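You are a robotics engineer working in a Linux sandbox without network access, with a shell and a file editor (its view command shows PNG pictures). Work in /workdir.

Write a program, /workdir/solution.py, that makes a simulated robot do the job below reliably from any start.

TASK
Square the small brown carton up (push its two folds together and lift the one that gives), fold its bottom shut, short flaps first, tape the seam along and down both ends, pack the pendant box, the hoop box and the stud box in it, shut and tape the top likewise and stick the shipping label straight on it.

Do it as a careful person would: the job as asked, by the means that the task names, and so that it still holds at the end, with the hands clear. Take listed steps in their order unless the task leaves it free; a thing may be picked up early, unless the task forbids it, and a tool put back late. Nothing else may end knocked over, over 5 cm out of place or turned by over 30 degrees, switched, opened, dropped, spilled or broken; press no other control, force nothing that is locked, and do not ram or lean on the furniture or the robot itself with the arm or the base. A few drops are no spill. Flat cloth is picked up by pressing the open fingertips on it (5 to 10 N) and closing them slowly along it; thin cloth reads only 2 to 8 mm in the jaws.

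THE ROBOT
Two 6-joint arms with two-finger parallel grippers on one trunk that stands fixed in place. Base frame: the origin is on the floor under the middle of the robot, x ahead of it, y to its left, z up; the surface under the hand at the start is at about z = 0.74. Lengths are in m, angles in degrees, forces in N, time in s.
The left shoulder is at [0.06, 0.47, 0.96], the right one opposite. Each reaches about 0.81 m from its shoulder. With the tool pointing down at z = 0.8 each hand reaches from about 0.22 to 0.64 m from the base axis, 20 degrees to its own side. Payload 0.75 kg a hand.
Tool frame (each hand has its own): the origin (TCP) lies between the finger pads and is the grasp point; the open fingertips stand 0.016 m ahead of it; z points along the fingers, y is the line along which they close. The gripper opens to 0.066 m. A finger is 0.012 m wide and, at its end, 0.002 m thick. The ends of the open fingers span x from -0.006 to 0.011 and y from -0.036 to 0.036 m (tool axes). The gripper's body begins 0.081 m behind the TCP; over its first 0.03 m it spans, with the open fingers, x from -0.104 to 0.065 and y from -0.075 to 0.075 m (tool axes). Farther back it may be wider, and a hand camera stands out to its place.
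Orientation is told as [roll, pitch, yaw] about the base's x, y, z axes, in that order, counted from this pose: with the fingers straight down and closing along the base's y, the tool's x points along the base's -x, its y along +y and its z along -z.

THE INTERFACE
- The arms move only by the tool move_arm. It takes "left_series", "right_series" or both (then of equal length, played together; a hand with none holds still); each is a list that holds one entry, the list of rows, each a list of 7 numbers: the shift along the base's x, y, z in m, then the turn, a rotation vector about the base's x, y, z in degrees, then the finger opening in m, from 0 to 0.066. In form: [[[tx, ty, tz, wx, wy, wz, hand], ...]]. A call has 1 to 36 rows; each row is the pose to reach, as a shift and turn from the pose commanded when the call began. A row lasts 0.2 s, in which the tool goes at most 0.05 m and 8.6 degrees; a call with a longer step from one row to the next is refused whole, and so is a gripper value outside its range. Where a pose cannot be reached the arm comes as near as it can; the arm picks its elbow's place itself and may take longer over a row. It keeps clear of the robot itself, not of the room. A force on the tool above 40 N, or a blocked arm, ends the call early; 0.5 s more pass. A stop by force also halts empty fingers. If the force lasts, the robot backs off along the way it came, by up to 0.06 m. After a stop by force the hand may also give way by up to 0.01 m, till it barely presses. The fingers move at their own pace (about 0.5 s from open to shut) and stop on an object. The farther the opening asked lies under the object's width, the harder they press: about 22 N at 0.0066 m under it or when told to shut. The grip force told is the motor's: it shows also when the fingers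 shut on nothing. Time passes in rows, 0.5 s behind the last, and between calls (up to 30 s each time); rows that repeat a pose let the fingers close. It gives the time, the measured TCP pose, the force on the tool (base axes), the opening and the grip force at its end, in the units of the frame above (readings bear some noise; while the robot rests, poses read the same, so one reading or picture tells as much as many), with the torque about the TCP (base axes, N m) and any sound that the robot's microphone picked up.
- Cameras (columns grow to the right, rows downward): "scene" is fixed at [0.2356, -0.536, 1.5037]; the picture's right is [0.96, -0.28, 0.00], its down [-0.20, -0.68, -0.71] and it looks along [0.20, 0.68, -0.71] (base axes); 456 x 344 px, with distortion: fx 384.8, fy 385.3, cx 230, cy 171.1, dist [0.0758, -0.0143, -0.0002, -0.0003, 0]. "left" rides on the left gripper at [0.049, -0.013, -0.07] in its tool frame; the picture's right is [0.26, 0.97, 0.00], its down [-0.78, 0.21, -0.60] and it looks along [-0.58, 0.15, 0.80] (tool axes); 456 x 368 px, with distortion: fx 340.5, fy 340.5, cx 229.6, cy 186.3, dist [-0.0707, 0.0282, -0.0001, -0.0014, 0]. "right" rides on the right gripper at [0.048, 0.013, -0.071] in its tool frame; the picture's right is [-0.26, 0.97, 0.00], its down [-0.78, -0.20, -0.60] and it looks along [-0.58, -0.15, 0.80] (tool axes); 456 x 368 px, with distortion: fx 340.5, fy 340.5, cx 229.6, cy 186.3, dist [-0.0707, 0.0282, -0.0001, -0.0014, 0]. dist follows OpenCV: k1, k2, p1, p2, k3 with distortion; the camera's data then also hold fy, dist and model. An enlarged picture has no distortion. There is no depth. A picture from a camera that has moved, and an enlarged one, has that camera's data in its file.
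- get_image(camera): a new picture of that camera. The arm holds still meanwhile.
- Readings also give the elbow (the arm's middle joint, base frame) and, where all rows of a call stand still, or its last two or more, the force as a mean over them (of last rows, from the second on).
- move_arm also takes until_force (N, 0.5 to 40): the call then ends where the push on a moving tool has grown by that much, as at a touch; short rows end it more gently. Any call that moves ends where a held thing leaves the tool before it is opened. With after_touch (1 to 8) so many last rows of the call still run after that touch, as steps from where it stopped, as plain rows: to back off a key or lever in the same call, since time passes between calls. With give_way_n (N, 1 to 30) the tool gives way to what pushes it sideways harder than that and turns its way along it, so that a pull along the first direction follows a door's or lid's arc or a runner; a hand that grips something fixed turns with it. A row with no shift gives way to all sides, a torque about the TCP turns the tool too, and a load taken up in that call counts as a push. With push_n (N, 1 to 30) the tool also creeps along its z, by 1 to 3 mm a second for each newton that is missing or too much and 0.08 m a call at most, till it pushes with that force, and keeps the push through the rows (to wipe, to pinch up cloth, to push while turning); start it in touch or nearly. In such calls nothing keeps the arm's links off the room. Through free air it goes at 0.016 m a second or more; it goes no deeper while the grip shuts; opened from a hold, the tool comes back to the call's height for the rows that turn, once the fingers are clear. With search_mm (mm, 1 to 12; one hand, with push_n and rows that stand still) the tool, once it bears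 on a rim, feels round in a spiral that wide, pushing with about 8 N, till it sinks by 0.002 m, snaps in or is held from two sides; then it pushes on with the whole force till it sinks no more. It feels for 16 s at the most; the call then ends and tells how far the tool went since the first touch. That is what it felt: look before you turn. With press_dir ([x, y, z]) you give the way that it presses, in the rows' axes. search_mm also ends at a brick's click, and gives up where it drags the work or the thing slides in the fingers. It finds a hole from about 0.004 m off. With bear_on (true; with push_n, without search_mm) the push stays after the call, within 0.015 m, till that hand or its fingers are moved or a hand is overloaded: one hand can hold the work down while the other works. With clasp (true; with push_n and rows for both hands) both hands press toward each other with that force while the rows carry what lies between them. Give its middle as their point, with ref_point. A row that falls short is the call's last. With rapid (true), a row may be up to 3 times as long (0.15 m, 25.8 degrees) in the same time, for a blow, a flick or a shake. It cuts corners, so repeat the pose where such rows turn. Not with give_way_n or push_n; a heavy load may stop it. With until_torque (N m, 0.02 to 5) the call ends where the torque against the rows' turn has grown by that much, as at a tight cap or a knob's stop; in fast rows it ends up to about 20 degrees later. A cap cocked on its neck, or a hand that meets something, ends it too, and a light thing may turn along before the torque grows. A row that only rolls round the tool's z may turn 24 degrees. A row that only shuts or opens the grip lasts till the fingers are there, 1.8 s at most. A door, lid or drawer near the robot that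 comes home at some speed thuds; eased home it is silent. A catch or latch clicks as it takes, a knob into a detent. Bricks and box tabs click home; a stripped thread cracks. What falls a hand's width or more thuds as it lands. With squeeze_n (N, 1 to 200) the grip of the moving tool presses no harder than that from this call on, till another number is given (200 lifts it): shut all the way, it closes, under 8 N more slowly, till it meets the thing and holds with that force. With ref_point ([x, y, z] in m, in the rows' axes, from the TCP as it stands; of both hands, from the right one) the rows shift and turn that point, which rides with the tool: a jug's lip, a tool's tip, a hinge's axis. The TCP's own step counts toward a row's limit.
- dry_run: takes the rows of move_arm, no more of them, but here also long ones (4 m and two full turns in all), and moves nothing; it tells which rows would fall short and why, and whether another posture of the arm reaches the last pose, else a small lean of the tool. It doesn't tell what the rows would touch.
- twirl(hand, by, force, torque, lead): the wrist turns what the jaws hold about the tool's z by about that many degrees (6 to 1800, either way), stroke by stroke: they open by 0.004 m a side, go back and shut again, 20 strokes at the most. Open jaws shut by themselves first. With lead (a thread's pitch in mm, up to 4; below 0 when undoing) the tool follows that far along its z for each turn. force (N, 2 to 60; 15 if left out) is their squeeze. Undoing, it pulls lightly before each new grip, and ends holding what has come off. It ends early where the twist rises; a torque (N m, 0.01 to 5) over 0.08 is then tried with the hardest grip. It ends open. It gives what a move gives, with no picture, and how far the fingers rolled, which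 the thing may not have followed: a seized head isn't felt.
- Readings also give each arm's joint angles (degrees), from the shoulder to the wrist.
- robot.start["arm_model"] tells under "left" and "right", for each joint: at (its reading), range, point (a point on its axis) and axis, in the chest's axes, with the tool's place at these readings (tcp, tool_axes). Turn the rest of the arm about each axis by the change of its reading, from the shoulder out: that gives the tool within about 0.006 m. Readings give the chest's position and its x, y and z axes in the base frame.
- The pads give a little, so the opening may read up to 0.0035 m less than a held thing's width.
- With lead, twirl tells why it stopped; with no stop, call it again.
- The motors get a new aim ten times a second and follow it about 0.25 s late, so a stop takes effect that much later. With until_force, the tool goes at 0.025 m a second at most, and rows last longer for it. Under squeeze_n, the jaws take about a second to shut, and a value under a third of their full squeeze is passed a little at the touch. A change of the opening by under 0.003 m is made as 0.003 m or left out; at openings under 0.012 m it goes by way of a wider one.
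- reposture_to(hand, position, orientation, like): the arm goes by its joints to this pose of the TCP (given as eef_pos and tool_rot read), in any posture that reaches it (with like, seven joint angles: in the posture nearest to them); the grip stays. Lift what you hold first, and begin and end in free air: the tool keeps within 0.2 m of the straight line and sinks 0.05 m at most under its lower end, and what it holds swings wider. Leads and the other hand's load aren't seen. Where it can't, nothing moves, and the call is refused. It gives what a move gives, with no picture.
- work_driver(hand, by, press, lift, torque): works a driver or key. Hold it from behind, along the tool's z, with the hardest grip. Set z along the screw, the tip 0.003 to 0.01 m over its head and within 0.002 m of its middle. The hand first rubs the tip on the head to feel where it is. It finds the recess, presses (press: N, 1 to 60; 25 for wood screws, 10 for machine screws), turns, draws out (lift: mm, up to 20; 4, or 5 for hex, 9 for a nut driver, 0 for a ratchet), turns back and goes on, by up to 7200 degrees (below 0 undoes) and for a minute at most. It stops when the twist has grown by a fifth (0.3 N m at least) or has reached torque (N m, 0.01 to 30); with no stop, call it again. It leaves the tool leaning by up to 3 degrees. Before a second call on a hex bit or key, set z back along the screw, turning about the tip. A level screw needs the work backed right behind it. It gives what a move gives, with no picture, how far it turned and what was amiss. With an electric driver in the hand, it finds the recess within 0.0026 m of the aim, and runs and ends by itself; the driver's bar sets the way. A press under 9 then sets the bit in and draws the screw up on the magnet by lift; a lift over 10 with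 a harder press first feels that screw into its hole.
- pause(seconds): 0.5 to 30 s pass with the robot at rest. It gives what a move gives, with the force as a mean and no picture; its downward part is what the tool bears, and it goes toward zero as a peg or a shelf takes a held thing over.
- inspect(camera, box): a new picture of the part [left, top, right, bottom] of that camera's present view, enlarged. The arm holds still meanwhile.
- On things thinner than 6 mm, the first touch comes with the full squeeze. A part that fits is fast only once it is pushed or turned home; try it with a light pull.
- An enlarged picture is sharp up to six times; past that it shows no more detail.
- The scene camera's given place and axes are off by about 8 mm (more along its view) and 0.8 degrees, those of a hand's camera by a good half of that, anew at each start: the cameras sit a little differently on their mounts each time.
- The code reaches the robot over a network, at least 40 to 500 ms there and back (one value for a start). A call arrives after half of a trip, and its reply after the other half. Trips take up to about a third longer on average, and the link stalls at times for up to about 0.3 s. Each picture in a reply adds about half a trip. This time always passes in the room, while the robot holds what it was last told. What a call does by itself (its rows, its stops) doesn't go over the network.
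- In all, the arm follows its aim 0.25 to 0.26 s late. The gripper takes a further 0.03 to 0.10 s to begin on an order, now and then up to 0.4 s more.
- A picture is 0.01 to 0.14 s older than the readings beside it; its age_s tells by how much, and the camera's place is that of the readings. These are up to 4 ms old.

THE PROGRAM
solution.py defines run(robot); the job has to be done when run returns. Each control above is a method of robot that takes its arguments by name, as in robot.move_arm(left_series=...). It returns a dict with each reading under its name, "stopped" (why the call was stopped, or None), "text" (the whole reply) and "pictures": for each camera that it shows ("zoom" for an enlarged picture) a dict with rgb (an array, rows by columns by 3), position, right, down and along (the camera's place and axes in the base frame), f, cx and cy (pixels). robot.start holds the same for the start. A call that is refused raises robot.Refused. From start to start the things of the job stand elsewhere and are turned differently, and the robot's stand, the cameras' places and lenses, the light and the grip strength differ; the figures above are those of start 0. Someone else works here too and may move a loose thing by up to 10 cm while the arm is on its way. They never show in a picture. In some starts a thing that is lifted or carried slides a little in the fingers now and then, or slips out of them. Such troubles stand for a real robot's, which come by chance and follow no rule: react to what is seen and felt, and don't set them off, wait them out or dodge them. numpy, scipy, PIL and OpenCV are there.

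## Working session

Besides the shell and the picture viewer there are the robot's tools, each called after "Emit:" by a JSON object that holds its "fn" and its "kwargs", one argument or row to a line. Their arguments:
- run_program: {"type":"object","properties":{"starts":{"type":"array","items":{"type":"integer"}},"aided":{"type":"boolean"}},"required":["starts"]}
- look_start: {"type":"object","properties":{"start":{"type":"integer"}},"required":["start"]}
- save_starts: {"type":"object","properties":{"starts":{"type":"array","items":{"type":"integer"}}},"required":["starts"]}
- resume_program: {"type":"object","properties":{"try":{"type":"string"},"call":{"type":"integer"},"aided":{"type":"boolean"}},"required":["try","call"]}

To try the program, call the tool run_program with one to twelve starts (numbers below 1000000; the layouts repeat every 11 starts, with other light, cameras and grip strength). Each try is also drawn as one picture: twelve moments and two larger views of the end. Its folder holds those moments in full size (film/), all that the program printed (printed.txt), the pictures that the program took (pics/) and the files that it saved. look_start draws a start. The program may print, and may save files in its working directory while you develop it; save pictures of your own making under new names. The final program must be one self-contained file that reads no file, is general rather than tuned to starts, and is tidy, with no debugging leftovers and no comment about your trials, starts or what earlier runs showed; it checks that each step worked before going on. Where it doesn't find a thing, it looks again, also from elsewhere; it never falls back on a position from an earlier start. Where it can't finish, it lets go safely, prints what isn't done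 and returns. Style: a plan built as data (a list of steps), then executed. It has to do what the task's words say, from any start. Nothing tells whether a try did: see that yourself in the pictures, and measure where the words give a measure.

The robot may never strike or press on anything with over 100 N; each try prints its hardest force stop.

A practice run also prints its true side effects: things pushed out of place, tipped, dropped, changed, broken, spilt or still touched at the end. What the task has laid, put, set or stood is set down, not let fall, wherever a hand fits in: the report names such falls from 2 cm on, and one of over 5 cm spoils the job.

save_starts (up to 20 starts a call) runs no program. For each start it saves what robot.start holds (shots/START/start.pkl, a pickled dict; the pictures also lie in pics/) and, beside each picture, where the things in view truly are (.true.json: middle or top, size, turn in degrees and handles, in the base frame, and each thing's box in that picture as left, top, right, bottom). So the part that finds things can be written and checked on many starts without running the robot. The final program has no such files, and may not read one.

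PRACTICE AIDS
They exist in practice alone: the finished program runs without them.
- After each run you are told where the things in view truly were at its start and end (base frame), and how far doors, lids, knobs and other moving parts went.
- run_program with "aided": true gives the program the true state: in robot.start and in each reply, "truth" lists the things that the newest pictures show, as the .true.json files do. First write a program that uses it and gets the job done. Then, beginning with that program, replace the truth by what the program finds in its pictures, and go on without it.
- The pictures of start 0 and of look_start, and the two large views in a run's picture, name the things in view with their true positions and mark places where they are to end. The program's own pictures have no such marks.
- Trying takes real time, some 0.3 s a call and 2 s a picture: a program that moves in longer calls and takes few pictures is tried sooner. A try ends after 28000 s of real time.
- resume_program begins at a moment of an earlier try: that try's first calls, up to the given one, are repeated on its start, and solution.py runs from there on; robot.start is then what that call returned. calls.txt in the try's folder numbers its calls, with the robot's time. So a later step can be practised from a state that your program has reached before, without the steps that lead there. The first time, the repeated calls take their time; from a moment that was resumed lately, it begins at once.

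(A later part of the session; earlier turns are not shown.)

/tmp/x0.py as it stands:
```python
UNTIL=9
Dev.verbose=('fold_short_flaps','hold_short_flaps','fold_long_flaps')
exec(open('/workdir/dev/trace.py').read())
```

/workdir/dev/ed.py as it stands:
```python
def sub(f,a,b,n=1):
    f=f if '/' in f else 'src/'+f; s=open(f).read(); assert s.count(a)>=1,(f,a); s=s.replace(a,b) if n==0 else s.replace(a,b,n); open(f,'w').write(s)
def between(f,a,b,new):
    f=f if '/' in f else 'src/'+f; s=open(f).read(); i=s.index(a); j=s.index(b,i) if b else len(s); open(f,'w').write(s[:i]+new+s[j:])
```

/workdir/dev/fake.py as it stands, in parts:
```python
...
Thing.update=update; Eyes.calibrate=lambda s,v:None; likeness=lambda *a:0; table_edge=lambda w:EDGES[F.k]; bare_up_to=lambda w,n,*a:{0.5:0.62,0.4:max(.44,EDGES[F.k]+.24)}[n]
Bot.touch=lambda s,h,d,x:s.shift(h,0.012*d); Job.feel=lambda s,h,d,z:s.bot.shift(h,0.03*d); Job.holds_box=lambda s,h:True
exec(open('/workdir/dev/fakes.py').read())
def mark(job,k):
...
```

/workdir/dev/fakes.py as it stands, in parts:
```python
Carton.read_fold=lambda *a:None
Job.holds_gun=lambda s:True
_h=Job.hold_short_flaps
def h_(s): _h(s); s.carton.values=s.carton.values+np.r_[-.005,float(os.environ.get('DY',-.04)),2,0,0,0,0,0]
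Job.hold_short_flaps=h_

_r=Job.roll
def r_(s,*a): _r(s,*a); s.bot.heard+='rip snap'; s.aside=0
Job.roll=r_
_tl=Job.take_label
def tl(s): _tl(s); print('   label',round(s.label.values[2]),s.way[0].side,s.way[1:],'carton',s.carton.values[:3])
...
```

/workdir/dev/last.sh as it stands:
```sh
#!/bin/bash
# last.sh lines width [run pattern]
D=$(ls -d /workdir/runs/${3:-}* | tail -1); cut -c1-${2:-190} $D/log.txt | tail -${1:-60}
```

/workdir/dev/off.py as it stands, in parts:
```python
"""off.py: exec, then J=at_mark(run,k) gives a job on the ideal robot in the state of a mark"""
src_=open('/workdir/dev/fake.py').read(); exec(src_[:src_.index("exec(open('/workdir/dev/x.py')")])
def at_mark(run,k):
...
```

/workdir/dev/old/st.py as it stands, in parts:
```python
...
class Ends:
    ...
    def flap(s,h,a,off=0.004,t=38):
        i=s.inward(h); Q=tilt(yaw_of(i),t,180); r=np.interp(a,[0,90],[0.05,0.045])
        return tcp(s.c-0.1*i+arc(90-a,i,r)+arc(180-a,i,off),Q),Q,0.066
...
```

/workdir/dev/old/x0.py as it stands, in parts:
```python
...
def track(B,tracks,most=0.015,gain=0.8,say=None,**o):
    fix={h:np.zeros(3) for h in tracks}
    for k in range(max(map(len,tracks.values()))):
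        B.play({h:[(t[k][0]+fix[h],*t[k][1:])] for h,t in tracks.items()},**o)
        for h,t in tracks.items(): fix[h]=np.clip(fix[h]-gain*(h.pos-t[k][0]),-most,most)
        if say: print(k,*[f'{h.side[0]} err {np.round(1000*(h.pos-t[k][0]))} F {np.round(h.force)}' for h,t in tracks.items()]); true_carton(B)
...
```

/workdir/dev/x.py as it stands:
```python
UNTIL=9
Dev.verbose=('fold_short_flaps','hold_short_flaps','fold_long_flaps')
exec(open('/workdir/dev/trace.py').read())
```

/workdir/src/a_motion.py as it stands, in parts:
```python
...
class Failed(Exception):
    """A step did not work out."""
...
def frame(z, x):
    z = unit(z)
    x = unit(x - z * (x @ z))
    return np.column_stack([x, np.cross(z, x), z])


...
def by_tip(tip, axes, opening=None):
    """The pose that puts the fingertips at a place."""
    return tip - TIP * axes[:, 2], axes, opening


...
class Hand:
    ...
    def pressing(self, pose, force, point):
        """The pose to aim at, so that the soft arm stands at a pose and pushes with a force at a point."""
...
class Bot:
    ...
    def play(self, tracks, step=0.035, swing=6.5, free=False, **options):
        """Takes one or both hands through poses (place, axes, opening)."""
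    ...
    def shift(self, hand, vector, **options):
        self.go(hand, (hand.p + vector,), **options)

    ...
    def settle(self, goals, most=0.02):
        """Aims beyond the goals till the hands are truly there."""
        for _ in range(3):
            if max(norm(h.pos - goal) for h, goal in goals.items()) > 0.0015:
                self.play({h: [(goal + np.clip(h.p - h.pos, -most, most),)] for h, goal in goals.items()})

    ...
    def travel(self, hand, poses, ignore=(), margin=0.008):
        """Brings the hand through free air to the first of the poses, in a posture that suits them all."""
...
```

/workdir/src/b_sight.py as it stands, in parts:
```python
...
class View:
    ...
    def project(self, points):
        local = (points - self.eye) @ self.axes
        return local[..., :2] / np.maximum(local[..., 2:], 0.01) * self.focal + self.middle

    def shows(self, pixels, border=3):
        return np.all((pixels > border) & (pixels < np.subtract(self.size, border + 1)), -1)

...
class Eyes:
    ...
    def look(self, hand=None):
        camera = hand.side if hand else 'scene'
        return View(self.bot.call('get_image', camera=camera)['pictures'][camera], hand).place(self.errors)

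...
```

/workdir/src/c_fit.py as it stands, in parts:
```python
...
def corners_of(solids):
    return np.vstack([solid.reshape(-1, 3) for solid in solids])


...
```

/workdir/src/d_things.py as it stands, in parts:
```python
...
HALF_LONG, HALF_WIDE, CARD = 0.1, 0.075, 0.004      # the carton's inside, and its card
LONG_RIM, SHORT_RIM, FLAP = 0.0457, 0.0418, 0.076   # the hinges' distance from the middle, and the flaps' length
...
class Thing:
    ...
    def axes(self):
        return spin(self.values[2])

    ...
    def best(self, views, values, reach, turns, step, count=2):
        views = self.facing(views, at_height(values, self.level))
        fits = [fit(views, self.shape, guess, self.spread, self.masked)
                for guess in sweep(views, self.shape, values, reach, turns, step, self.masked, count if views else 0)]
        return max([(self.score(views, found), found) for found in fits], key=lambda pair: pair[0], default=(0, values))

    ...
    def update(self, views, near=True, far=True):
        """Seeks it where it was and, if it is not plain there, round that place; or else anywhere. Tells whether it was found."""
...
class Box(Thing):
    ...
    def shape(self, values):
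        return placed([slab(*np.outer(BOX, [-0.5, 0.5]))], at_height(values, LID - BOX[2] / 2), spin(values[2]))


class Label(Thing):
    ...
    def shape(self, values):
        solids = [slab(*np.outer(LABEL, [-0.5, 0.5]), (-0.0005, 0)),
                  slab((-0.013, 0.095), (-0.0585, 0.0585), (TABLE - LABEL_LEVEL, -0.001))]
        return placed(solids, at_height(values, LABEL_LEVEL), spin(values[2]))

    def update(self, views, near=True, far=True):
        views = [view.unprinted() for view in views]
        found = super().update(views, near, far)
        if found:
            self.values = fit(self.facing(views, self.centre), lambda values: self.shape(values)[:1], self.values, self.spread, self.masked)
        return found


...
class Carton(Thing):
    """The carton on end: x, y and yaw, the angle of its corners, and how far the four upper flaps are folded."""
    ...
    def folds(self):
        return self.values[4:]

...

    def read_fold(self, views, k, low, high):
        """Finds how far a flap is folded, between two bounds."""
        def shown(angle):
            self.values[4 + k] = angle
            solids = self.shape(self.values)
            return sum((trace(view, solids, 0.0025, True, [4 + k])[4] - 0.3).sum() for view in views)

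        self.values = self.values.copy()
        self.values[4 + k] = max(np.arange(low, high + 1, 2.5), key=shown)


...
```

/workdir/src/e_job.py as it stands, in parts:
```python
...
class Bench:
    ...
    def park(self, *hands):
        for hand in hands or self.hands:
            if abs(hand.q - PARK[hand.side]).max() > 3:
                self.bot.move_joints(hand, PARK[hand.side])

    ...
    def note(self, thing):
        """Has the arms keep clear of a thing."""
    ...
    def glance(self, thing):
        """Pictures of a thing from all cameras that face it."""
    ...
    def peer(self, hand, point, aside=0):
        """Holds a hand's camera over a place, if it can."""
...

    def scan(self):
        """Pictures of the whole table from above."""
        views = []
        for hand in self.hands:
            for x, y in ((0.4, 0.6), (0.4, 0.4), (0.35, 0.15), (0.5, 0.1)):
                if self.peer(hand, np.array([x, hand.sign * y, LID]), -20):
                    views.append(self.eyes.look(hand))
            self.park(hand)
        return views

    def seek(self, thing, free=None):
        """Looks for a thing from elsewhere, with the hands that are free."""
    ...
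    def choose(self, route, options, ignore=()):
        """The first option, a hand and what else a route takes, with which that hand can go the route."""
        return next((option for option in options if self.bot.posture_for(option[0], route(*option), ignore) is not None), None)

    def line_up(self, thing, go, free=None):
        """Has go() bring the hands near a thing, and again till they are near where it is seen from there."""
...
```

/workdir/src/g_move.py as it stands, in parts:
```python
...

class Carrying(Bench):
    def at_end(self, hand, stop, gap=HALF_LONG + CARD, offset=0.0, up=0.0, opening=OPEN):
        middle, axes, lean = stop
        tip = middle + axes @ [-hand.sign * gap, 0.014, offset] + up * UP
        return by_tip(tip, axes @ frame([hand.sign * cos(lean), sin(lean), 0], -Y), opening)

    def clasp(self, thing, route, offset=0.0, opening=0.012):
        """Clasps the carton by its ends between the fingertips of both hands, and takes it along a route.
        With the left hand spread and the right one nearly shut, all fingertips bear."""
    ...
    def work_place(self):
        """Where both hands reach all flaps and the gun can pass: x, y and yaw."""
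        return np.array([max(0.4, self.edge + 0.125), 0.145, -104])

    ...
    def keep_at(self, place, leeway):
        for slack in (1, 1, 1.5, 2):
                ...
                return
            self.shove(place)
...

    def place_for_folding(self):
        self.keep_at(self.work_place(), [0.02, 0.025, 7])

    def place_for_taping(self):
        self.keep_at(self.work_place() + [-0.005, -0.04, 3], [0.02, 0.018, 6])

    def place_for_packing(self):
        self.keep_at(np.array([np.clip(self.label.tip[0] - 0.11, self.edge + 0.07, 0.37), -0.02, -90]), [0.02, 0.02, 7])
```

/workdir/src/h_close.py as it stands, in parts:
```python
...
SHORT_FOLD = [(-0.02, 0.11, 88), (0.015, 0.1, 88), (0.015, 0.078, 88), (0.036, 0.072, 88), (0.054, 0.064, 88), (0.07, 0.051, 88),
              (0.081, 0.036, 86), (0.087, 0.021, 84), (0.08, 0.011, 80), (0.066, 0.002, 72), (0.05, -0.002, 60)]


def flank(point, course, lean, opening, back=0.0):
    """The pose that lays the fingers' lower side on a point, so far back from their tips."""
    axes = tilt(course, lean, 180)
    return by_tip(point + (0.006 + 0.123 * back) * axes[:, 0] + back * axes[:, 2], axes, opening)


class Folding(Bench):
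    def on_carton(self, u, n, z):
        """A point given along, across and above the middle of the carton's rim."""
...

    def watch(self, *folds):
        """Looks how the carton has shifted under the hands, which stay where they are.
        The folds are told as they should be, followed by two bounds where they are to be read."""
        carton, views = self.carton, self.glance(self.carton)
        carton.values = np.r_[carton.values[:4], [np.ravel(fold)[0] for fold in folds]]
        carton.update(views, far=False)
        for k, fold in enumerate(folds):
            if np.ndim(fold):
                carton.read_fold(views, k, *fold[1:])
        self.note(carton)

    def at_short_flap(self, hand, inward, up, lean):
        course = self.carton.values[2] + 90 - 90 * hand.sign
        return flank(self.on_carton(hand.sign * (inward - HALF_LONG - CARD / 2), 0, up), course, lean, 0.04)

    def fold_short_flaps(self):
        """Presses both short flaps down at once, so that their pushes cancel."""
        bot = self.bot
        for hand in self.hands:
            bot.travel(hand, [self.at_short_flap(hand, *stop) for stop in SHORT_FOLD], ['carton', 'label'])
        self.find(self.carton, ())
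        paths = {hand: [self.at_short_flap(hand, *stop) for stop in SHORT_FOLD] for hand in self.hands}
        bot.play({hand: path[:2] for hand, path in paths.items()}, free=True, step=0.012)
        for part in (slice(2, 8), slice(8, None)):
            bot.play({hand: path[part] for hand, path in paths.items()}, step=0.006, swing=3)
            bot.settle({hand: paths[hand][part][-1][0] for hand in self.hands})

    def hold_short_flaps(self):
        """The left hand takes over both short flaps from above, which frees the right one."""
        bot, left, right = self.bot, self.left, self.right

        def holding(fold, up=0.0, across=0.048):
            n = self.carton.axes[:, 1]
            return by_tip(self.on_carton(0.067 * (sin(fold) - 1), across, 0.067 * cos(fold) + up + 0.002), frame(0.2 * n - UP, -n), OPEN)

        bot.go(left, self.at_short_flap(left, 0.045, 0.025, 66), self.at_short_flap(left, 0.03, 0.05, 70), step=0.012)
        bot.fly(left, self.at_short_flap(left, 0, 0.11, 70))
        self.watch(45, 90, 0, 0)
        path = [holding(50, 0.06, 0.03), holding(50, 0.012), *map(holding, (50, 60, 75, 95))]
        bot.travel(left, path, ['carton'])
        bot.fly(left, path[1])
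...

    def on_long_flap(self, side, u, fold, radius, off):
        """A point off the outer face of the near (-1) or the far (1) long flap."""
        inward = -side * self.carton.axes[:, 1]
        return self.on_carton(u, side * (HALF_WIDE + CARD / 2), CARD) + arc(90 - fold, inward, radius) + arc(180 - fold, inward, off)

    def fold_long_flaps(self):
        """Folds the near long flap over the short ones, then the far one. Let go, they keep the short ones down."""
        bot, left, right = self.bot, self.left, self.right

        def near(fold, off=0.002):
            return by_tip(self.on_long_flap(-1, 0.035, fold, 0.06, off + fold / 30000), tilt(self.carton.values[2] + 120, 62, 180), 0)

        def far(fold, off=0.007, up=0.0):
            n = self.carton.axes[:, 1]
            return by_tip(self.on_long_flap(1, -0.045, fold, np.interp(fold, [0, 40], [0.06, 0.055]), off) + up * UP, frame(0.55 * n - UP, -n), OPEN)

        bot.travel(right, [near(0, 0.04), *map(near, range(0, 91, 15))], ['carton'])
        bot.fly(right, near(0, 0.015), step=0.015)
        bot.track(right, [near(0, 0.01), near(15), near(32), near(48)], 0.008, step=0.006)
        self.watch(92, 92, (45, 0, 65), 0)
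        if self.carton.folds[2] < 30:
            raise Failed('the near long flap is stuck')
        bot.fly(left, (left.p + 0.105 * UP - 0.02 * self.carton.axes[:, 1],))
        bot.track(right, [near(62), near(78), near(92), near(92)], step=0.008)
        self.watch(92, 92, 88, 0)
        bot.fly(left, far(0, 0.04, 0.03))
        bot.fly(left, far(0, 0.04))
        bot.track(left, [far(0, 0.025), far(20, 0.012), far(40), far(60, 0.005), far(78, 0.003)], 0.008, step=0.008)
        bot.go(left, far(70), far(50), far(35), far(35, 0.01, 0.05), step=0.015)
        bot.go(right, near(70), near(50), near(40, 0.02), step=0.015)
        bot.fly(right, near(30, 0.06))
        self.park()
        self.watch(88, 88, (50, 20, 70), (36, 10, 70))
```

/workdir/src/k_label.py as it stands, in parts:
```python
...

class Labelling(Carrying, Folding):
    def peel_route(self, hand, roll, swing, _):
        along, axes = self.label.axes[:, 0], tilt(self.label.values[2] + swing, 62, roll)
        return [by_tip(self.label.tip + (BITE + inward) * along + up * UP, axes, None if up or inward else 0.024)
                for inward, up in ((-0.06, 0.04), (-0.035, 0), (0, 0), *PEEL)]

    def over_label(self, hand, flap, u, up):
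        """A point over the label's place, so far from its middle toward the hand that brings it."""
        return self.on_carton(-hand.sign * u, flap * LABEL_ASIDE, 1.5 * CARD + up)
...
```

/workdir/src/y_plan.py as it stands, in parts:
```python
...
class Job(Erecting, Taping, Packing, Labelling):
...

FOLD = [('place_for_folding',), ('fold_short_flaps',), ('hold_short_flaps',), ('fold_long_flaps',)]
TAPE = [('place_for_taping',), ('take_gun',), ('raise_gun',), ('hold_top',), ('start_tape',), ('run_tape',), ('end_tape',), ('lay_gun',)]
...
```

```bash
cd /workdir && dev/last.sh 70 200 | sed 's/0\.861\]/]/; s/ 0\./ ./g; s/\[0\./[./' | cut -c6-
```

```text
ed 099_start22/mark_06_31 .03
 carton slr q0.53 [.393 .143] [-105, 89, -1, 0, 0, 0] err [0, 0, 0, 1, -1, 0, 0, 0] 1s
fold_s:44 l[-121  -1 117] lag[1 -1 1] F[-1 4 -2] r[122 -2 115] lag[0 -2 -1] F[-8 3 -3] | c [.393 .142 ] yaw -105 phi 88 
fold_s:44 l[-88  0 107] lag[-1 1 1] F[0 2 4] r[88  3 108] lag[1 4 1] F[7 -2 3] | c [.393 .142 ] yaw -105 phi 88 
fold_s:46 l[-87 -1 83] lag[0 0 -1] F[-2 1 8] r[87 -2 82] lag[1 -1 -2] F[0 1 4] | c [.393 .143 ] yaw -105 phi 88 
fold_s:46 l[-69 -1 82] lag[-3 1 3] F[-4 2 8] r[66 0 81] lag[0 3 3] F[10 -2 4] | c [.395 .142 ] yaw -105 phi 88 lB:14 rB:13
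fold_s:46 l[-49 -3 74] lag[-1 1 4] F[-2 2 8] r[49 1 75] lag[1 4 4] F[10 -3 3] | c [.396 .142 ] yaw -105 phi 88 lB:31 rB:27
fold_s:46 l[-29 -3 59] lag[3 0 2] F[0 2 8] r[32 1 63] lag[0 5 5] F[8 -2 5] | c [.396 .142 ] yaw -105 phi 88 lB:49 rB:43
fold_s:46 l[-17 -4 42] lag[3 -1 -1] F[2 1 7] r[20 1 48] lag[-1 4 6] F[8 -2 5] | c [.395 .142 ] yaw -105 phi 88 lB:64 rB:57
fold_s:46 l[-13 -4 27] lag[2 -2 0] F[-1 -1 8] r[13 1 36] lag[-1 3 8] F[5 -2 6] | c [.394 .142 ] yaw -105 phi 88 lB:76 rB:67
settle(3) | c [.395 .142 ] yaw -105 phi 88 lB:76 rB:74
fold_s:46 l[-16 -3 20] lag[4 -1 3] F[3 7 0] r[19 -3 23] lag[-2 -2 6] F[-11  2 -1] | c [.394 .143 ] yaw -106 phi 88 lB:80 rB:77
fold_s:46 l[-24 -5  9] lag[4 -2 1] F[3 -3 -2] r[39 -2 10] lag[0 0 2] F[-8 3 -2] | c [.397 .147 ] yaw -105 phi 88 lB:86 rB:83
fold_s:46 l[-43 -3  7] lag[0 1 3] F[0 -1 -2] r[53 -2 7] lag[-2 1 4] F[0 0 -2] | c [.397 .148 ] yaw -105 phi 87 lB:88 rB:83
settle(2) | c [.397 .148 ] yaw -105 phi 87 lB:92 rB:88
('fold_short_flaps',) done: call 279 t 342 rss 157
hold_s:57 l[-48 -4 29] lag[0 0 -1] F[0 1 -4] | c [.397 .148 ] yaw -105 phi 87 lB:65 rB:88
hold_s:57 l[-63 -5 52] lag[1 -1 -4] F[1 -1 -5] | c [.397 .148 ] yaw -105 phi 87 lB:51 rB:88
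hold_s:58 l[-95 -4 112] lag[-1 0 -3] F[0 -2 -5] | c [.397 .148 ] yaw -105 phi 87 lB:51 rB:88
 carton slr q0.61 [.398 .148] [-105, 87, 46, 89, 0, 1] err [1, 0, 0, 0, -6, 1, -1, 1] 1s
hold_s:62 l[-19 52 58] lag[-3 3 0] F[1 2 4] | c [.397 .148 ] yaw -105 phi 87 lB:51 rB:88
hold_s:63 l[-20 50 44] lag[-4 1 -1] F[0 2 2] | c [.397 .148 ] yaw -105 phi 87 lB:51 rB:88
hold_s:63 l[-12 49 36] lag[-3 0 1] F[0 2 5] | c [.397 .148 ] yaw -105 phi 87 lB:60 rB:88
hold_s:63 l[-5 49 20] lag[-3 0 0] F[-1 2 5] | c [.397 .148 ] yaw -105 phi 87 lB:76 rB:88
hold_s:63 l[-3 49 1] lag[-2 0 5] F[-1 1 7] | c [.397 .148 ] yaw -105 phi 87 lB:93 rB:92
hold_s:64 r[60 -1 19] lag[0 -2 -7] F[-10  2 -4] | c [.397 .148 ] yaw -105 phi 87 lB:94 rB:93
hold_s:64 r[100  0 51] lag[0 -1 -5] F[-9 4 -3] | c [.397 .148 ] yaw -106 phi 87 lB:94 rB:94
hold_s:65 r[151  2 93] lag[0 1 -3] F[-7 3 -3] | c [.397 .148 ] yaw -106 phi 87 lB:94 rB:94
 carton sr q0.54 [.397 .148] [-105, 88, 95, 94, 0, 0] err [0, 0, 0, 0, 1, 1, 0, 0] 1s
('hold_short_flaps',) done: call 311 t 366 rss 157
fold_l:85 r[37 -90 58] lag[1 2 -6] F[-17 -3 -1] | c [.397 .148 ] yaw -105 phi 87 lB:95 rB:94
fold_l:86 r[35 -89 63] lag[0 -2 -1] F[-13 -2 -1] | c [.397 .148 ] yaw -105 phi 87 lB:95 rB:94
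fold_l:86 r[33 -77 64] lag[-2 -15  0] F[-16 -5 -2] | c [.397 .148 ] yaw -106 phi 87 fB:6 lB:95 rB:95
fold_l:86 r[28 -70 58] lag[-5 -26  2] F[-17 -6 -2] | c [.402 .145 .863] yaw -104 phi 87 fB:11 lB:96 rB:95
fold_l:86 r[17 -71 46] lag[-6 -25  1] F[-15 -5 -1] | c [.413 .137 .862] yaw -97 phi 87 bt:3 fB:11 lB:95 rB:94
 carton sr q0.52 [.415 .136] [-96, 87, 93, 94, 44, -1] err [-1, 1, 0, 0, -2, 0, 33, -1] 1s
d 2: 10 true 11
('fold_long_flaps',) Failed('the near long flap is stuck') h_close.py:89
.416 .135 .862] yaw -96 phi 87 bt:3 fB:11 lB:95 rB:94
```

```bash
cd /workdir && python3 - <<'E'
exec(open('dev/ed.py').read())
between('h_close.py','    def on_long_flap',None,'''    def fold_long_flaps(self):
        """Folds the near long flap over the short ones, then the far one. Let go, they keep the short ones down."""
        bot, left, right, hinge = self.bot, self.left, self.right, HALF_WIDE + CARD / 2

        def near(fold, lean, force=0.0, up=0.0, back=0.0):
            edge = self.on_carton(0.04, FLAP * sin(fold) - hinge - back, CARD + FLAP * cos(fold) + up)
            pose = flank(edge, self.carton.values[2] + 120, min(lean, np.interp(fold, [45, 92], [88, 64])), 0, 0.018)
            return right.pressing(pose, force * (0.25 * self.carton.axes[:, 1] - UP), edge)

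        def far(fold, off=0.007, up=0.0):
            n, radius = self.carton.axes[:, 1], np.interp(fold, [0, 40], [0.06, 0.055])
            tip = self.on_carton(-0.045, hinge, CARD + up) + arc(90 - fold, -n, radius) + arc(180 - fold, -n, off)
            return by_tip(tip, frame(0.55 * n - UP, -n), OPEN)

        def route(hand, lean):
            return [near(0, lean, 0, 0.03, 0.04), near(0, lean, 0, 0.015, 0.004), near(0, lean, 0, 0, 0.004),
                    *[near(fold, lean, force) for fold, force in ((0, 7), (15, 8), (30, 5), (45, 3), (60, 2), (76, 2), (92, 2), (92, 2))]]

        _, lean = self.choose(route, [(right, lean) for lean in (88, 82, 76, 70)], ['carton']) or (right, 66)
        path = route(right, lean)
        bot.travel(right, path, ['carton'])
        bot.fly(right, path[1])
        bot.go(right, *path[2:7], step=0.007)
        self.watch(92, 92, (45, 0, 65), 0)
        if self.carton.folds[2] < 28:
            raise Failed('the near long flap is stuck')
        bot.fly(left, (left.p + 0.105 * UP - 0.02 * self.carton.axes[:, 1],))
        bot.track(right, path[7:], step=0.008, swing=3)
        self.watch(92, 92, 88, 0)
        bot.fly(left, far(0, 0.04, 0.03))
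        bot.fly(left, far(0, 0.04))
        bot.track(left, [far(0, 0.025), far(20, 0.012), far(40), far(60, 0.005), far(78, 0.003)], 0.008, step=0.008)
        bot.go(left, far(70), far(50), far(35), far(35, 0.01, 0.05), step=0.015)
        bot.go(right, near(70, lean), near(50, lean), near(35, lean), near(35, lean, 0, 0.02), step=0.015)
        bot.fly(right, near(35, lean, 0, 0.05, 0.06))
        self.park()
        self.watch(88, 88, (50, 20, 70), (36, 10, 70))
''')
sub('dev/fake.py','Bot.touch=lambda s,h,d,x:s.shift(h,0.012*d)','Bot.touch=lambda s,h,d,x:s.shift(h,0.012*d) or True')
E
cat > dev/tl.sh <<'E'
#!/bin/bash
/workdir/dev/last.sh ${1:-40} ${2:-200} $3 | sed 's/ *0\.861\]/]/; s/ *0\.787\]/]/; s/ 0\./ ./g; s/\[0\./[./; s/^ [0-9]* //; s/ yaw / /; s/ phi / /; s/  */ /g'
E
chmod +x dev/tl.sh; cp dev/x.py /tmp/x0.py; echo 'UNTIL=9' > dev/x.py; DY=0 python3 dev/fake.py 0 2; cp /tmp/x0.py dev/x.py
```

```text
-- 0 edge 0.245 tip [ 0.487 -0.066] leaflet 0.62 display 0.49
   calls 202 rows 534 pics 55 13s
-- 2 edge 0.290 tip [ 0.578 -0.075] leaflet 0.62 display 0.53
   stand_up {'both:35 l tape gun': -5}
   fold_short_flaps {'fold_short_flaps:41 l tape gun': 0}
   calls 212 rows 554 pics 57 12s
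```

Emit:
{"fn": "resume_program", "kwargs": {
  "try": "105_start22",
  "call": 311,
  "aided": true
}}

```text
start 22: the program ran to its end; ended at 421 s after 72 calls; force stops 0; side effects: none; picture: runs/106_start22/film.png
truly, at the start (base frame, m): pendant box middle [0.341, -0.163, 0.757], turned 95.0 degrees; small brown carton inside top [0.482, 0.287, 0.818], turned -123.0 degrees; hoop box middle [0.337, -0.034, 0.757], turned -151.0 degrees; stud box middle [0.439, -0.151, 0.757], turned 72.0 degrees; shipping label middle [0.536, -0.062, 0.815], turned -85.0 degrees; small brown carton back bottom flap middle [0.364, 0.185, 0.751], turned to 0.0 degrees (shut 90.0, open 0.0); small brown carton back wall middle [0.434, 0.14, 0.751], turned to 178.0 degrees (shut 90.0, open 0.0); small brown carton front bottom flap middle [0.445, 0.311, 0.742], turned to 0.0 degrees (shut 90.0, open 0.0); small brown carton back top flap middle [0.505, 0.095, 0.751], turned to 0.0 degrees (shut 90.0, open 0.0); hook bar middle [0.547, -0.52, 0.748], turned -90.0 degrees; small brown carton left bottom flap middle [0.462, 0.33, 0.748], turned to 0.0 degrees (shut 90.0, open 0.0); small brown carton left wall middle [0.529, 0.287, 0.748], turned to 2.0 degrees (shut 90.0, open 0.0); small brown carton front top flap middle [0.586, 0.221, 0.742], turned to 0.0 degrees (shut 90.0, open 0.0); small brown carton left top flap middle [0.596, 0.244, 0.748], turned to 0.0 degrees (shut 90.0, open 0.0); rack foot middle [0.655, -0.52, 0.859], turned -90.0 degrees; label feeder middle [0.574, -0.058, 0.777], turned -85.0 degrees
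truly, at the end (base frame, m): small brown carton middle [0.317, 0.165, 0.861], turned -103.0 degrees; pendant box middle [0.317, -0.598, 0.757], turned 91.0 degrees; small brown carton inside top [0.392, 0.148, 0.901], turned -103.0 degrees; hoop box middle [0.315, -0.38, 0.757], turned -90.0 degrees; stud box middle [0.316, -0.489, 0.757], turned 90.0 degrees; shipping label middle [0.536, -0.062, 0.815], turned -85.0 degrees; small brown carton left wall middle [0.414, 0.245, 0.861], turned to 87.7 degrees (shut 90.0, open 0.0); small brown carton left bottom flap middle [0.404, 0.208, 0.904], turned to 88.7 degrees (shut 90.0, open 0.0); small brown carton front bottom flap middle [0.346, 0.159, 0.93], turned to 52.6 degrees (shut 90.0, open 0.0); red tape gun middle [0.454, 0.504, 0.769], turned 10.0 degrees; small brown carton left top flap middle [0.414, 0.245, 0.782], turned to 0.0 degrees (shut 90.0, open 0.0); small brown carton front top flap middle [0.317, 0.165, 0.778], turned to 1.2 degrees (shut 90.0, open 0.0); small brown carton back bottom flap middle [0.445, 0.13, 0.939], turned to 32.5 degrees (shut 90.0, open 0.0); small brown carton right bottom flap middle [0.378, 0.083, 0.904], turned to 88.1 degrees (shut 90.0, open 0.0); small brown carton back wall middle [0.465, 0.125, 0.861], turned to 92.3 degrees (shut 90.0, open 0.0)
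truly, parts that move: small brown carton back bottom flap turns from 90 (shut) to 0 (open) degrees: 0 at the start, -0.9 to 67.9 on the way, 32.5 at the end; small brown carton back wall turns from 90 (shut) to 0 (open) degrees: 178 at the start, 91.5 to 178 on the way, 92.3 at the end; small brown carton front bottom flap turns from 90 (shut) to 0 (open) degrees: 0 at the start, 0 to 90.3 on the way, 52.6 at the end; small brown carton back top flap turns from 90 (shut) to 0 (open) degrees: 0 at the start, -1 to 4.2 on the way, 1.4 at the end; small brown carton left bottom flap turns from 90 (shut) to 0 (open) degrees: 0 at the start, 0 to 95 on the way, 88.7 at the end; small brown carton left wall turns from 90 (shut) to 0 (open) degrees: 2 at the start, 2 to 88.5 on the way, 87.7 at the end; small brown carton front top flap turns from 90 (shut) to 0 (open) degrees: 0 at the start, -1.4 to 7.5 on the way, 1.2 at the end; small brown carton left top flap turns from 90 (shut) to 0 (open) degrees: 0 at the start, 0 to 0 on the way, 0 at the end
```

```bash
cd /workdir && dev/tl.sh 70
```

```text
resumed 105_start22/mark_08_36 .09
fold_l:89 r[33 -58 98] lag[2 7 -4] F[-15 -3 -4] | c [.397 .148] -105 87 lB:95 rB:95
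fold_l:90 r[32 -64 91] lag[1 2 3] F[0 1 3] | c [.397 .148] -105 87 lB:95 rB:95
fold_l:90 r[31 -57 87] lag[-3 -10 17] F[2 -2 9] | c [.397 .148] -105 87 fB:5 lB:95 rB:95
fold_l:90 r[31 -44 85] lag[-4 -18 20] F[-8 -6 4] | c [.398 .148] -106 87 fB:15 lB:95 rB:95
fold_l:90 r[29 -34 81] lag[-4 -20 17] F[-7 -6 3] | c [.398 .148] -106 87 fB:23 lB:95 rB:95
fold_l:90 r[28 -14 70] lag[-4 -12 13] F[5 -2 7] | c [.398 .148] -106 87 fB:40 lB:95 rB:95
f24 carton sr q0.65 [.397 .148] [-105, 87, 94, 94, 41, 0] err [-1, 0, 0, -1, -1, -1, 1, 0] 1s
fold 2: 40 true 40
fold_l:94 l[1 25 102] lag[1 -2 0] F[-1 0 -5] | c [.398 .148] -105 87 fB:41 lB:88 rB:83
fold_l:95 r[28 -11 66] lag[-6 -12 23] F[3 -3 3] | c [.405 .148] -105 87 bt:4 fB:43 lB:89 rB:84
fold_l:95 r[30 15 17] lag[-3 -6 12] F[5 0 5] | c [.402 .144 .865] -105 tip 2 87 fB:83 lB:90 rB:89
fold_l:95 r[28 16 3] lag[-6 -4 19] F[12 -1 9] | c [.403 .145] -105 87 fB:90 lB:90 rB:90
fold_l:95 r[28 16 3] lag[-6 -2 22] F[-12 1 5] | c [.401 .144] -104 87 fB:90 lB:90 rB:90
f25 carton sr q0.68 [.401 .144] [-105, 87, 90, 90, 92, -1] err [0, 1, 0, -1, 1, 0, 2, 0] 1s
fold_l:97 l[-45 115 93] lag[0 -2 -1] F[1 2 3] | c [.401 .144] -105 87 fB:90 lB:90 rB:90
fold_l:98 l[-45 118 65] lag[1 1 1] F[1 1 3] | c [.401 .144] -105 88 fB:90 lB:90 rB:90
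fold_l:99 l[-44 103 64] lag[1 1 0] F[5 12 2] | c [.401 .144] -105 88 fB:90 lB:90 rB:90
fold_l:99 l[-45 87 66] lag[-4 5 3] F[3 14 2] | c [.39 .149] -102 88 bB:11 fB:90 ft:7 lB:90 rB:90
fold_l:99 l[-45 65 58] lag[-8 8 10] F[2 11 5] | c [.39 .149] -102 88 bB:28 fB:90 ft:7 lB:90 rB:90
fold_l:99 l[-39 49 41] lag[-5 8 13] F[2 11 5] | c [.389 .149] -102 87 bB:50 fB:90 ft:8 lB:90 rB:90
fold_l:99 l[-37 42 28] lag[0 9 17] F[1 7 11] | c [.389 .149] -102 87 bB:68 fB:90 ft:8 lB:90 rB:90
fold_l:100 l[-42 47 38] lag[-1 4 8] F[0 0 -2] | c [.389 .149] -102 87 bB:54 fB:90 ft:7 lB:90 rB:90
fold_l:100 l[-42 55 45] lag[0 1 1] F[-3 -6 1] | c [.39 .149] -102 88 bB:42 fB:90 ft:7 lB:90 rB:90
fold_l:100 l[-43 63 53] lag[-1 0 0] F[-3 -8 -2] | c [.392 .148] -102 88 bB:33 fB:90 ft:5 lB:90 rB:90
fold_l:100 l[-42 66 106] lag[0 1 0] F[0 -1 -5] | c [.392 .147] -102 88 bB:33 fB:90 ft:5 lB:90 rB:90
fold_l:101 r[28 11 34] lag[-1 -5 1] F[-12 -1 -3] | c [.396 .145] -103 88 bB:33 fB:69 lB:89 rB:88
fold_l:101 r[28 -3 62] lag[-1 -4 3] F[-2 0 2] | c [.396 .144] -103 88 bB:32 fB:53 lB:89 rB:88
fold_l:101 r[28 -19 75] lag[-1 -6 1] F[-2 0 -4] | c [.396 .144] -103 88 bB:32 fB:53 lB:89 rB:88
fold_l:101 r[27 -20 95] lag[-1 -6 1] F[-2 0 -5] | c [.396 .144] -103 88 bB:32 fB:53 lB:89 rB:88
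fold_l:102 r[26 -81 126] lag[-1 -8 2] F[-1 0 -4] | c [.396 .144] -103 88 bB:32 fB:53 lB:89 rB:88
f26 carton s q0.79 [.396 .145] [-103, 87, 89, 88, 53, 33] err [0, 0, 0, 0, 1, 0, 0, 1] 0s
fold 2: 52 true 53
fold 3: 32 true 32
== 9 ('fold_long_flaps',) done: call 383 t 421 rss 148
```

```bash
cd /workdir && python3 - <<'E'
exec(open('dev/ed.py').read())
between('h_close.py','    def watch(',None,'''    def watch(self, *folds):
        """Looks how the carton has shifted under the hands, which stay where they are.
        The folds are told as they should be, followed by two bounds where they are to be read."""
        carton, views = self.carton, self.glance(self.carton)
        carton.values = np.r_[carton.values[:4], [np.ravel(fold)[0] for fold in folds]]
        carton.update(views, far=False)
        for k, fold in enumerate(folds):
            if np.ndim(fold):
                carton.read_fold(views, k, *fold[1:])
        self.note(carton)

    def see_folds(self):
        """Looks, with the hands out of the way, how far the folding has got."""
        self.park()
        views = self.overview(self.carton)
        self.carton.recognise(views, FOLD_STATES)
        if not self.carton.update(views):
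            self.seek(self.carton)
        self.note(self.carton)

    @property
    def short_flaps_caught(self):
        return self.carton.folds[:2].min() > 75 and self.carton.folds[2] > 22

    @property
    def folded(self):
        return self.short_flaps_caught and self.carton.folds[3] > 18

    def at_short_flap(self, hand, inward, up, lean):
        course = self.carton.values[2] + 90 - 90 * hand.sign
        return flank(self.on_carton(hand.sign * (inward - HALF_LONG - CARD / 2), 0, up), course, lean, 0.04)

    def fold_short_flaps(self):
        """Presses both short flaps down at once, so that their pushes cancel."""
        def go():
            paths = {hand: [self.at_short_flap(hand, *stop) for stop in SHORT_FOLD] for hand in self.hands}
            for hand, path in paths.items():
                self.bot.travel(hand, path, ['carton', 'label'])
            return paths

        if self.short_flaps_caught:
            return
        paths = self.line_up(self.carton, go)
        self.bot.play({hand: path[:2] for hand, path in paths.items()}, free=True, step=0.012)
        for part in (slice(2, 8), slice(8, None)):
            self.bot.play({hand: path[part] for hand, path in paths.items()}, step=0.006, swing=3)
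            self.bot.settle({hand: path[part][-1][0] for hand, path in paths.items()})

    def hold_short_flaps(self):
        """The left hand takes over both short flaps from above, which frees the right one."""
        bot, left, right = self.bot, self.left, self.right

        def holding(fold, up=0.0, across=0.048):
            n = self.carton.axes[:, 1]
            return by_tip(self.on_carton(0.067 * (sin(fold) - 1), across, 0.067 * cos(fold) + up + 0.002), frame(0.2 * n - UP, -n), OPEN)

        if self.short_flaps_caught:
            return
        bot.go(left, self.at_short_flap(left, 0.045, 0.025, 66), self.at_short_flap(left, 0.03, 0.05, 70), step=0.012)
        bot.fly(left, self.at_short_flap(left, 0, 0.11, 70))
        self.watch(50, 90, *self.carton.folds[2:])
        path = [holding(50, 0.06, 0.03), holding(50, 0.012), *map(holding, (50, 60, 75, 95))]
        bot.travel(left, path, ['carton'])
        bot.fly(left, path[1])
        bot.settle({left: left.p})
        bot.go(left, *path[2:], step=0.005)
        bot.go(right, self.at_short_flap(right, 0.04, 0.02, 66), self.at_short_flap(right, 0, 0.05, 70), step=0.012)
        bot.fly(right, self.at_short_flap(right, -0.05, 0.09, 75))
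        self.watch((93, 45, 100), (93, 45, 100), *self.carton.folds[2:])
        if self.carton.folds[:2].min() < 68:
            raise Failed('a short flap has got away from the fingers')

    def at_near_flap(self, fold, force=0.0, up=0.0, back=0.0):
        """The right finger's flank on the edge of the near long flap."""
        edge = self.on_carton(0.04, FLAP * sin(fold) - HALF_WIDE - CARD / 2 - back, CARD + FLAP * cos(fold) + up)
        pose = flank(edge, self.carton.values[2] + 120, min(self.lean, np.interp(fold, [50, 92], [88, 64])), 0, 0.018)
        return self.right.pressing(pose, force * (0.25 * self.carton.axes[:, 1] - UP), edge)

    def fold_near_flap(self):
        """Presses the near long flap over the short ones, so that the left hand can leave them."""
        bot, left, right, near = self.bot, self.left, self.right, self.at_near_flap
        held, start = not self.short_flaps_caught, max(self.carton.folds[2], 0)

        def route(_, lean):
            self.lean = lean
            return [near(start, 0, 0.03, 0.04), near(start, 0, 0.015, 0.004), near(start, 0, 0, 0.004),
                    *[near(max(fold, start), force if held else 2) for fold, force in LONG_FOLD]]

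        if self.folded:
            return
        path = route(*self.choose(route, [(right, lean) for lean in (88, 82, 76, 70)], ['carton']) or (right, 66))
        bot.travel(right, path, ['carton'])
        bot.fly(right, path[1])
        bot.go(right, *path[2:8], step=0.007)
        self.watch(92, 92, (52, 0, 75), self.carton.folds[3])
        if self.carton.folds[2] < 30:
            raise Failed('the near long flap is stuck')
        if held:
            bot.fly(left, (left.p + 0.105 * UP - 0.02 * self.carton.axes[:, 1],))
        bot.track(right, route(right, self.lean)[8:], step=0.008, swing=3)
        self.watch(90, 90, 90, 0)

    def fold_far_flap(self):
        """Draws the far long flap in. Let go, the long flaps spring half way up but keep the short ones down."""
        bot, left, right, near = self.bot, self.left, self.right, self.at_near_flap

        def far(fold, off=0.007, up=0.0):
            n, radius = self.carton.axes[:, 1], np.interp(fold, [0, 40], [0.06, 0.055])
            tip = self.on_carton(-0.045, HALF_WIDE + CARD / 2, CARD + up) + arc(90 - fold, -n, radius) + arc(180 - fold, -n, off)
            return by_tip(tip, frame(0.55 * n - UP, -n), OPEN)

        if self.folded:
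            return
        bot.travel(left, [far(0, 0.04, 0.04), far(0, 0.04), far(40), far(78)], ['carton'], 0.002)
        bot.fly(left, far(0, 0.04))
        bot.track(left, [far(0, 0.025), far(20, 0.012), far(40), far(60, 0.005), far(78, 0.003)], 0.008, step=0.008)
        bot.go(left, far(70), far(50), far(35), far(35, 0.01, 0.05), step=0.015)
        bot.go(right, near(70), near(50), near(35), near(35, 0, 0.02), step=0.015)
        bot.fly(right, near(35, 0, 0.05, 0.06))
        self.see_folds()
        if not self.folded:
            raise Failed('the flaps have sprung open again')
''')
sub('h_close.py','''(0.05, -0.002, 60)]
''','''(0.05, -0.002, 60)]
# A long flap is stiff at first: how far it is folded, and the force on its edge.
LONG_FOLD = [(0, 7), (15, 8), (30, 5), (45, 3), (58, 3), (68, 2), (80, 2), (92, 2), (92, 2)]
# How the flaps rest when they are let go after each part of the folding.
FOLD_STATES = [(0, 0, 0, 0), (54, 54, 2, 0), (85, 85, 30, 0), (88, 88, 52, 0), (88, 88, 52, 34)]
''')
sub('d_things.py','''    def read_fold(''','''    def recognise(self, views, states):
        """Finds which of several states the flaps are in, and how far the long ones are folded."""
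        fits = [self.best(views, np.r_[self.values[:4], folds], self.stray, np.arange(-9, 10, 3.0), self.stray / 8) for folds in states]
        self.values = max(fits, key=lambda pair: pair[0])[1]
        if self.folds[2] > 15:
            for k in (2, 3):
                self.read_fold(views, k, 0, 70)

    def read_fold(''')
sub('e_job.py','''    def scan(self):''','''    def overview(self, thing):
        """Pictures of a thing with no arm over it: from the scene camera, and from a hand if the arms hide it from that."""
        views = self.glance(thing)
        points = corners_of(thing.shape(thing.values))
        if not any((view.shows(view.project(points)) & ~view.at(view.arms, view.project(points))).mean() > 0.7 for view in views):
            for hand in self.hands:
                if self.peer(hand, thing.centre):
                    views.append(self.eyes.look(hand))
                    self.park(hand)
        return views

    def scan(self):''')
sub('g_move.py','0.145, -104])','0.11, -102])')
between('g_move.py','    def place_for_folding','    def place_for_packing','''    def place_for_folding(self):
        self.see_folds()
        self.keep_at(self.work_place(), [0.02, 0.018, 6])

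    def place_for_taping(self):
        self.keep_at(self.work_place(), [0.025, 0.018, 6])

''')
sub('g_move.py','class Carrying(Bench)','class Carrying(Folding)')
sub('k_label.py','class Labelling(Carrying, Folding)','class Labelling(Carrying)')
sub('y_plan.py',"('fold_long_flaps',)]","('fold_near_flap',), ('fold_far_flap',)]")
open('dev/fakes.py','w').write('''Carton.read_fold=lambda *a:None
Job.holds_gun=lambda s:True
def rec(s,v,states):
    if s.folds[2]>80: s.values=np.r_[s.values[:4]+[0,float(os.environ.get('DY',0)),0,0],88,88,52,34]
Carton.recognise=rec; Job.overview=lambda s,t:[]
_r=Job.roll
def r_(s,*a): _r(s,*a); s.bot.heard+='rip snap'; s.aside=0
Job.roll=r_
Job.label_skew=lambda s,l:0
''')
E
git mv 2>/dev/null; mv src/g_move.py src/h_move.py; mv src/h_close.py src/g_fold.py; echo "Dev.show=('why',)" > dev/x.py; dev/all.sh
```

```text
-- 0 edge 0.245 tip [ 0.487 -0.066] leaflet 0.62 display 0.49
   fold_near_flap {'fold_near_flap:119 arms 4-0': 4}
   start_tape {'roll:128 arms 17-7': -1, 'roll:128 arms 17-5': 3}
   run_tape {'let_top_go:124 arms 17-5': 5}
   why: right 13 of 13 q [ 71.  40.  74. -88.  46. -75.] [ 85.  52.  77. -75.  60. -63.] {'stand': (5, 5, 10)}
   why: right 13 of 13 q [ 71.  40.  74.  92. -60. 105.] [ 85.  52.  77. 105. -46. 117.] {'stand': (5, 5, 10)}
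STOP ('fold_near_flap',) Failed('the right hand has no posture for [0.282 0.097 0.946]') g_fold.py:117 <string>:197 a_motion.py:368
   calls 462 rows 1291 pics 92 31s
-- 1 edge 0.200 tip [ 0.487 -0.116] leaflet 0.62 display 0.44
   fold_near_flap {'fold_near_flap:119 arms 4-0': 4}
   start_tape {'roll:128 arms 17-7': -1, 'roll:128 arms 17-5': 3}
   run_tape {'let_top_go:124 arms 17-5': 5}
   turn_over {'go:40 l tape gun': 0, 'both:35 l tape gun': 3}
   place_for_packing {'both:35 l tape gun': 1}
   why: right 13 of 13 q [ 71.  40.  74. -88.  46. -75.] [ 85.  52.  77. -75.  60. -63.] {'stand': (5, 5, 10)}
   why: right 13 of 13 q [ 71.  40.  74.  92. -60. 105.] [ 85.  52.  77. 105. -46. 117.] {'stand': (5, 5, 10)}
STOP ('fold_near_flap',) Failed('the right hand has no posture for [0.282 0.097 0.946]') g_fold.py:117 <string>:197 a_motion.py:368
   calls 468 rows 1275 pics 94 31s
-- 2 edge 0.290 tip [ 0.578 -0.075] leaflet 0.62 display 0.53
   fold_near_flap {'fold_near_flap:119 arms 9-0': 4, 'fold_near_flap:119 arms 4-0': 4}
   hold_top {'press_top:104 arms 14-7': 4, 'press_top:106 arms 14-7': 3}
   start_tape {'roll:128 arms 17-7': -5, 'roll:128 arms 17-5': -2}
   run_tape {'let_top_go:124 arms 17-5': 0}
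   turn_over {'go:40 l tape gun': 3, 'both:35 l tape gun': 1}
   why: right 13 of 13 q [ 69.  41.  73. -88.  45. -76.] [ 83.  52.  76. -76.  59. -65.] {'stand': (8, 4, 10)}
   why: right 13 of 13 q [ 69.  41.  73.  92. -59. 104.] [ 83.  52.  76. 104. -45. 115.] {'stand': (8, 4, 10)}
STOP ('fold_near_flap',) Failed('the right hand has no posture for [0.297 0.097 0.946]') g_fold.py:117 <string>:197 a_motion.py:368
   calls 466 rows 1313 pics 94 28s
-- 3 edge 0.230 tip [ 0.565 -0.042] leaflet 0.62 display 0.47
   fold_near_flap {'fold_near_flap:119 arms 4-0': 4}
   start_tape {'roll:128 arms 17-7': -1, 'roll:128 arms 17-5': 3}
   run_tape {'let_top_go:124 arms 17-5': 5}
   why: right 13 of 13 q [ 71.  40.  74. -88.  46. -75.] [ 85.  52.  77. -75.  60. -63.] {'stand': (5, 5, 10)}
   why: right 13 of 13 q [ 71.  40.  74.  92. -60. 105.] [ 85.  52.  77. 105. -46. 117.] {'stand': (5, 5, 10)}
STOP ('fold_near_flap',) Failed('the right hand has no posture for [0.282 0.097 0.946]') g_fold.py:117 <string>:197 a_motion.py:368
   calls 479 rows 1327 pics 94 33s
-- 4 edge 0.200 tip [0.542 0.067] leaflet 0.62 display 0.44
   fold_near_flap {'fold_near_flap:119 arms 4-0': 4}
   start_tape {'roll:128 arms 17-7': -1, 'roll:128 arms 17-5': 3}
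   run_tape {'let_top_go:124 arms 17-5': 5}
   why: right 13 of 13 q [ 71.  40.  74. -88.  46. -75.] [ 85.  52.  77. -75.  60. -63.] {'stand': (5, 5, 10)}
   why: right 13 of 13 q [ 71.  40.  74.  92. -60. 105.] [ 85.  52.  77. 105. -46. 117.] {'stand': (5, 5, 10)}
STOP ('fold_near_flap',) Failed('the right hand has no posture for [0.282 0.097 0.946]') g_fold.py:117 <string>:197 a_motion.py:368
   calls 495 rows 1321 pics 98 29s
-- 5 edge 0.180 tip [ 0.47  -0.053] leaflet 0.62 display 0.44
   fold_near_flap {'fold_near_flap:119 arms 4-0': 4}
   start_tape {'roll:128 arms 17-7': -1, 'roll:128 arms 17-5': 3}
   run_tape {'let_top_go:124 arms 17-5': 5}
   turn_over {'go:40 l tape gun': 0, 'both:35 l tape gun': 1}
   place_for_packing {'both:35 l tape gun': 2}
   why: right 13 of 13 q [ 71.  40.  74. -88.  46. -75.] [ 85.  52.  77. -75.  60. -63.] {'stand': (5, 5, 10)}
   why: right 13 of 13 q [ 71.  40.  74.  92. -60. 105.] [ 85.  52.  77. 105. -46. 117.] {'stand': (5, 5, 10)}
STOP ('fold_near_flap',) Failed('the right hand has no posture for [0.282 0.097 0.946]') g_fold.py:117 <string>:197 a_motion.py:368
   calls 478 rows 1315 pics 98 34s
-- 6 edge 0.265 tip [ 0.58  -0.067] leaflet 0.62 display 0.51
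   fold_near_flap {'fold_near_flap:119 arms 4-0': 4}
   start_tape {'roll:128 arms 17-7': -1, 'roll:128 arms 17-5': 3}
   run_tape {'let_top_go:124 arms 17-5': 5}
   turn_over {'both:35 l tape gun': 1}
   place_for_packing {'both:35 l tape gun': 1}
   why: right 13 of 13 q [ 71.  40.  74. -88.  46. -75.] [ 85.  52.  77. -75.  60. -63.] {'stand': (5, 5, 10)}
   why: right 13 of 13 q [ 71.  40.  74.  92. -60. 105.] [ 85.  52.  77. 105. -46. 117.] {'stand': (5, 5, 10)}
STOP ('fold_near_flap',) Failed('the right hand has no posture for [0.282 0.097 0.946]') g_fold.py:117 <string>:197 a_motion.py:368
   calls 466 rows 1297 pics 97 31s
-- 7 edge 0.200 tip [ 0.527 -0.06 ] leaflet 0.62 display 0.44
   fold_near_flap {'fold_near_flap:119 arms 4-0': 4}
   start_tape {'roll:128 arms 17-7': -1, 'roll:128 arms 17-5': 3}
   run_tape {'let_top_go:124 arms 17-5': 5}
   turn_over {'go:40 l tape gun': 3, 'both:35 l tape gun': 0}
   place_for_packing {'both:35 l tape gun': 1}
   why: right 13 of 13 q [ 71.  40.  74. -88.  46. -75.] [ 85.  52.  77. -75.  60. -63.] {'stand': (5, 5, 10)}
   why: right 13 of 13 q [ 71.  40.  74.  92. -60. 105.] [ 85.  52.  77. 105. -46. 117.] {'stand': (5, 5, 10)}
STOP ('fold_near_flap',) Failed('the right hand has no posture for [0.282 0.097 0.946]') g_fold.py:117 <string>:197 a_motion.py:368
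   calls 489 rows 1323 pics 96 37s
-- 8 edge 0.200 tip [0.543 0.041] leaflet 0.62 display 0.44
   fold_near_flap {'fold_near_flap:119 arms 4-0': 4}
   start_tape {'roll:128 arms 17-7': -1, 'roll:128 arms 17-5': 3}
   run_tape {'let_top_go:124 arms 17-5': 5}
   why: right 13 of 13 q [ 71.  40.  74. -88.  46. -75.] [ 85.  52.  77. -75.  60. -63.] {'stand': (5, 5, 10)}
   why: right 13 of 13 q [ 71.  40.  74.  92. -60. 105.] [ 85.  52.  77. 105. -46. 117.] {'stand': (5, 5, 10)}
STOP ('fold_near_flap',) Failed('the right hand has no posture for [0.282 0.097 0.946]') g_fold.py:117 <string>:197 a_motion.py:368
   calls 493 rows 1330 pics 96 31s
-- 9 edge 0.225 tip [0.613 0.081] leaflet 0.62 display 0.47
   fold_near_flap {'fold_near_flap:119 arms 4-0': 4}
   start_tape {'roll:128 arms 17-7': -1, 'roll:128 arms 17-5': 3}
   run_tape {'let_top_go:124 arms 17-5': 5}
   why: right 13 of 13 q [ 71.  40.  74. -88.  46. -75.] [ 85.  52.  77. -75.  60. -63.] {'stand': (5, 5, 10)}
   why: right 13 of 13 q [ 71.  40.  74.  92. -60. 105.] [ 85.  52.  77. 105. -46. 117.] {'stand': (5, 5, 10)}
STOP ('fold_near_flap',) Failed('the right hand has no posture for [0.282 0.097 0.946]') g_fold.py:117 <string>:197 a_motion.py:368
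   calls 468 rows 1292 pics 91 32s
-- 10 edge 0.200 tip [0.52  0.001] leaflet 0.62 display 0.44
   fold_near_flap {'fold_near_flap:119 arms 4-0': 4}
   start_tape {'roll:128 arms 17-7': -1, 'roll:128 arms 17-5': 3}
   run_tape {'let_top_go:124 arms 17-5': 5}
   turn_over {'both:35 l tape gun': 3}
   place_for_packing {'both:35 l tape gun': 1}
   why: right 13 of 13 q [ 71.  40.  74. -88.  46. -75.] [ 85.  52.  77. -75.  60. -63.] {'stand': (5, 5, 10)}
   why: right 13 of 13 q [ 71.  40.  74.  92. -60. 105.] [ 85.  52.  77. 105. -46. 117.] {'stand': (5, 5, 10)}
STOP ('fold_near_flap',) Failed('the right hand has no posture for [0.282 0.097 0.946]') g_fold.py:117 <string>:197 a_motion.py:368
   calls 475 rows 1293 pics 92 32s
```

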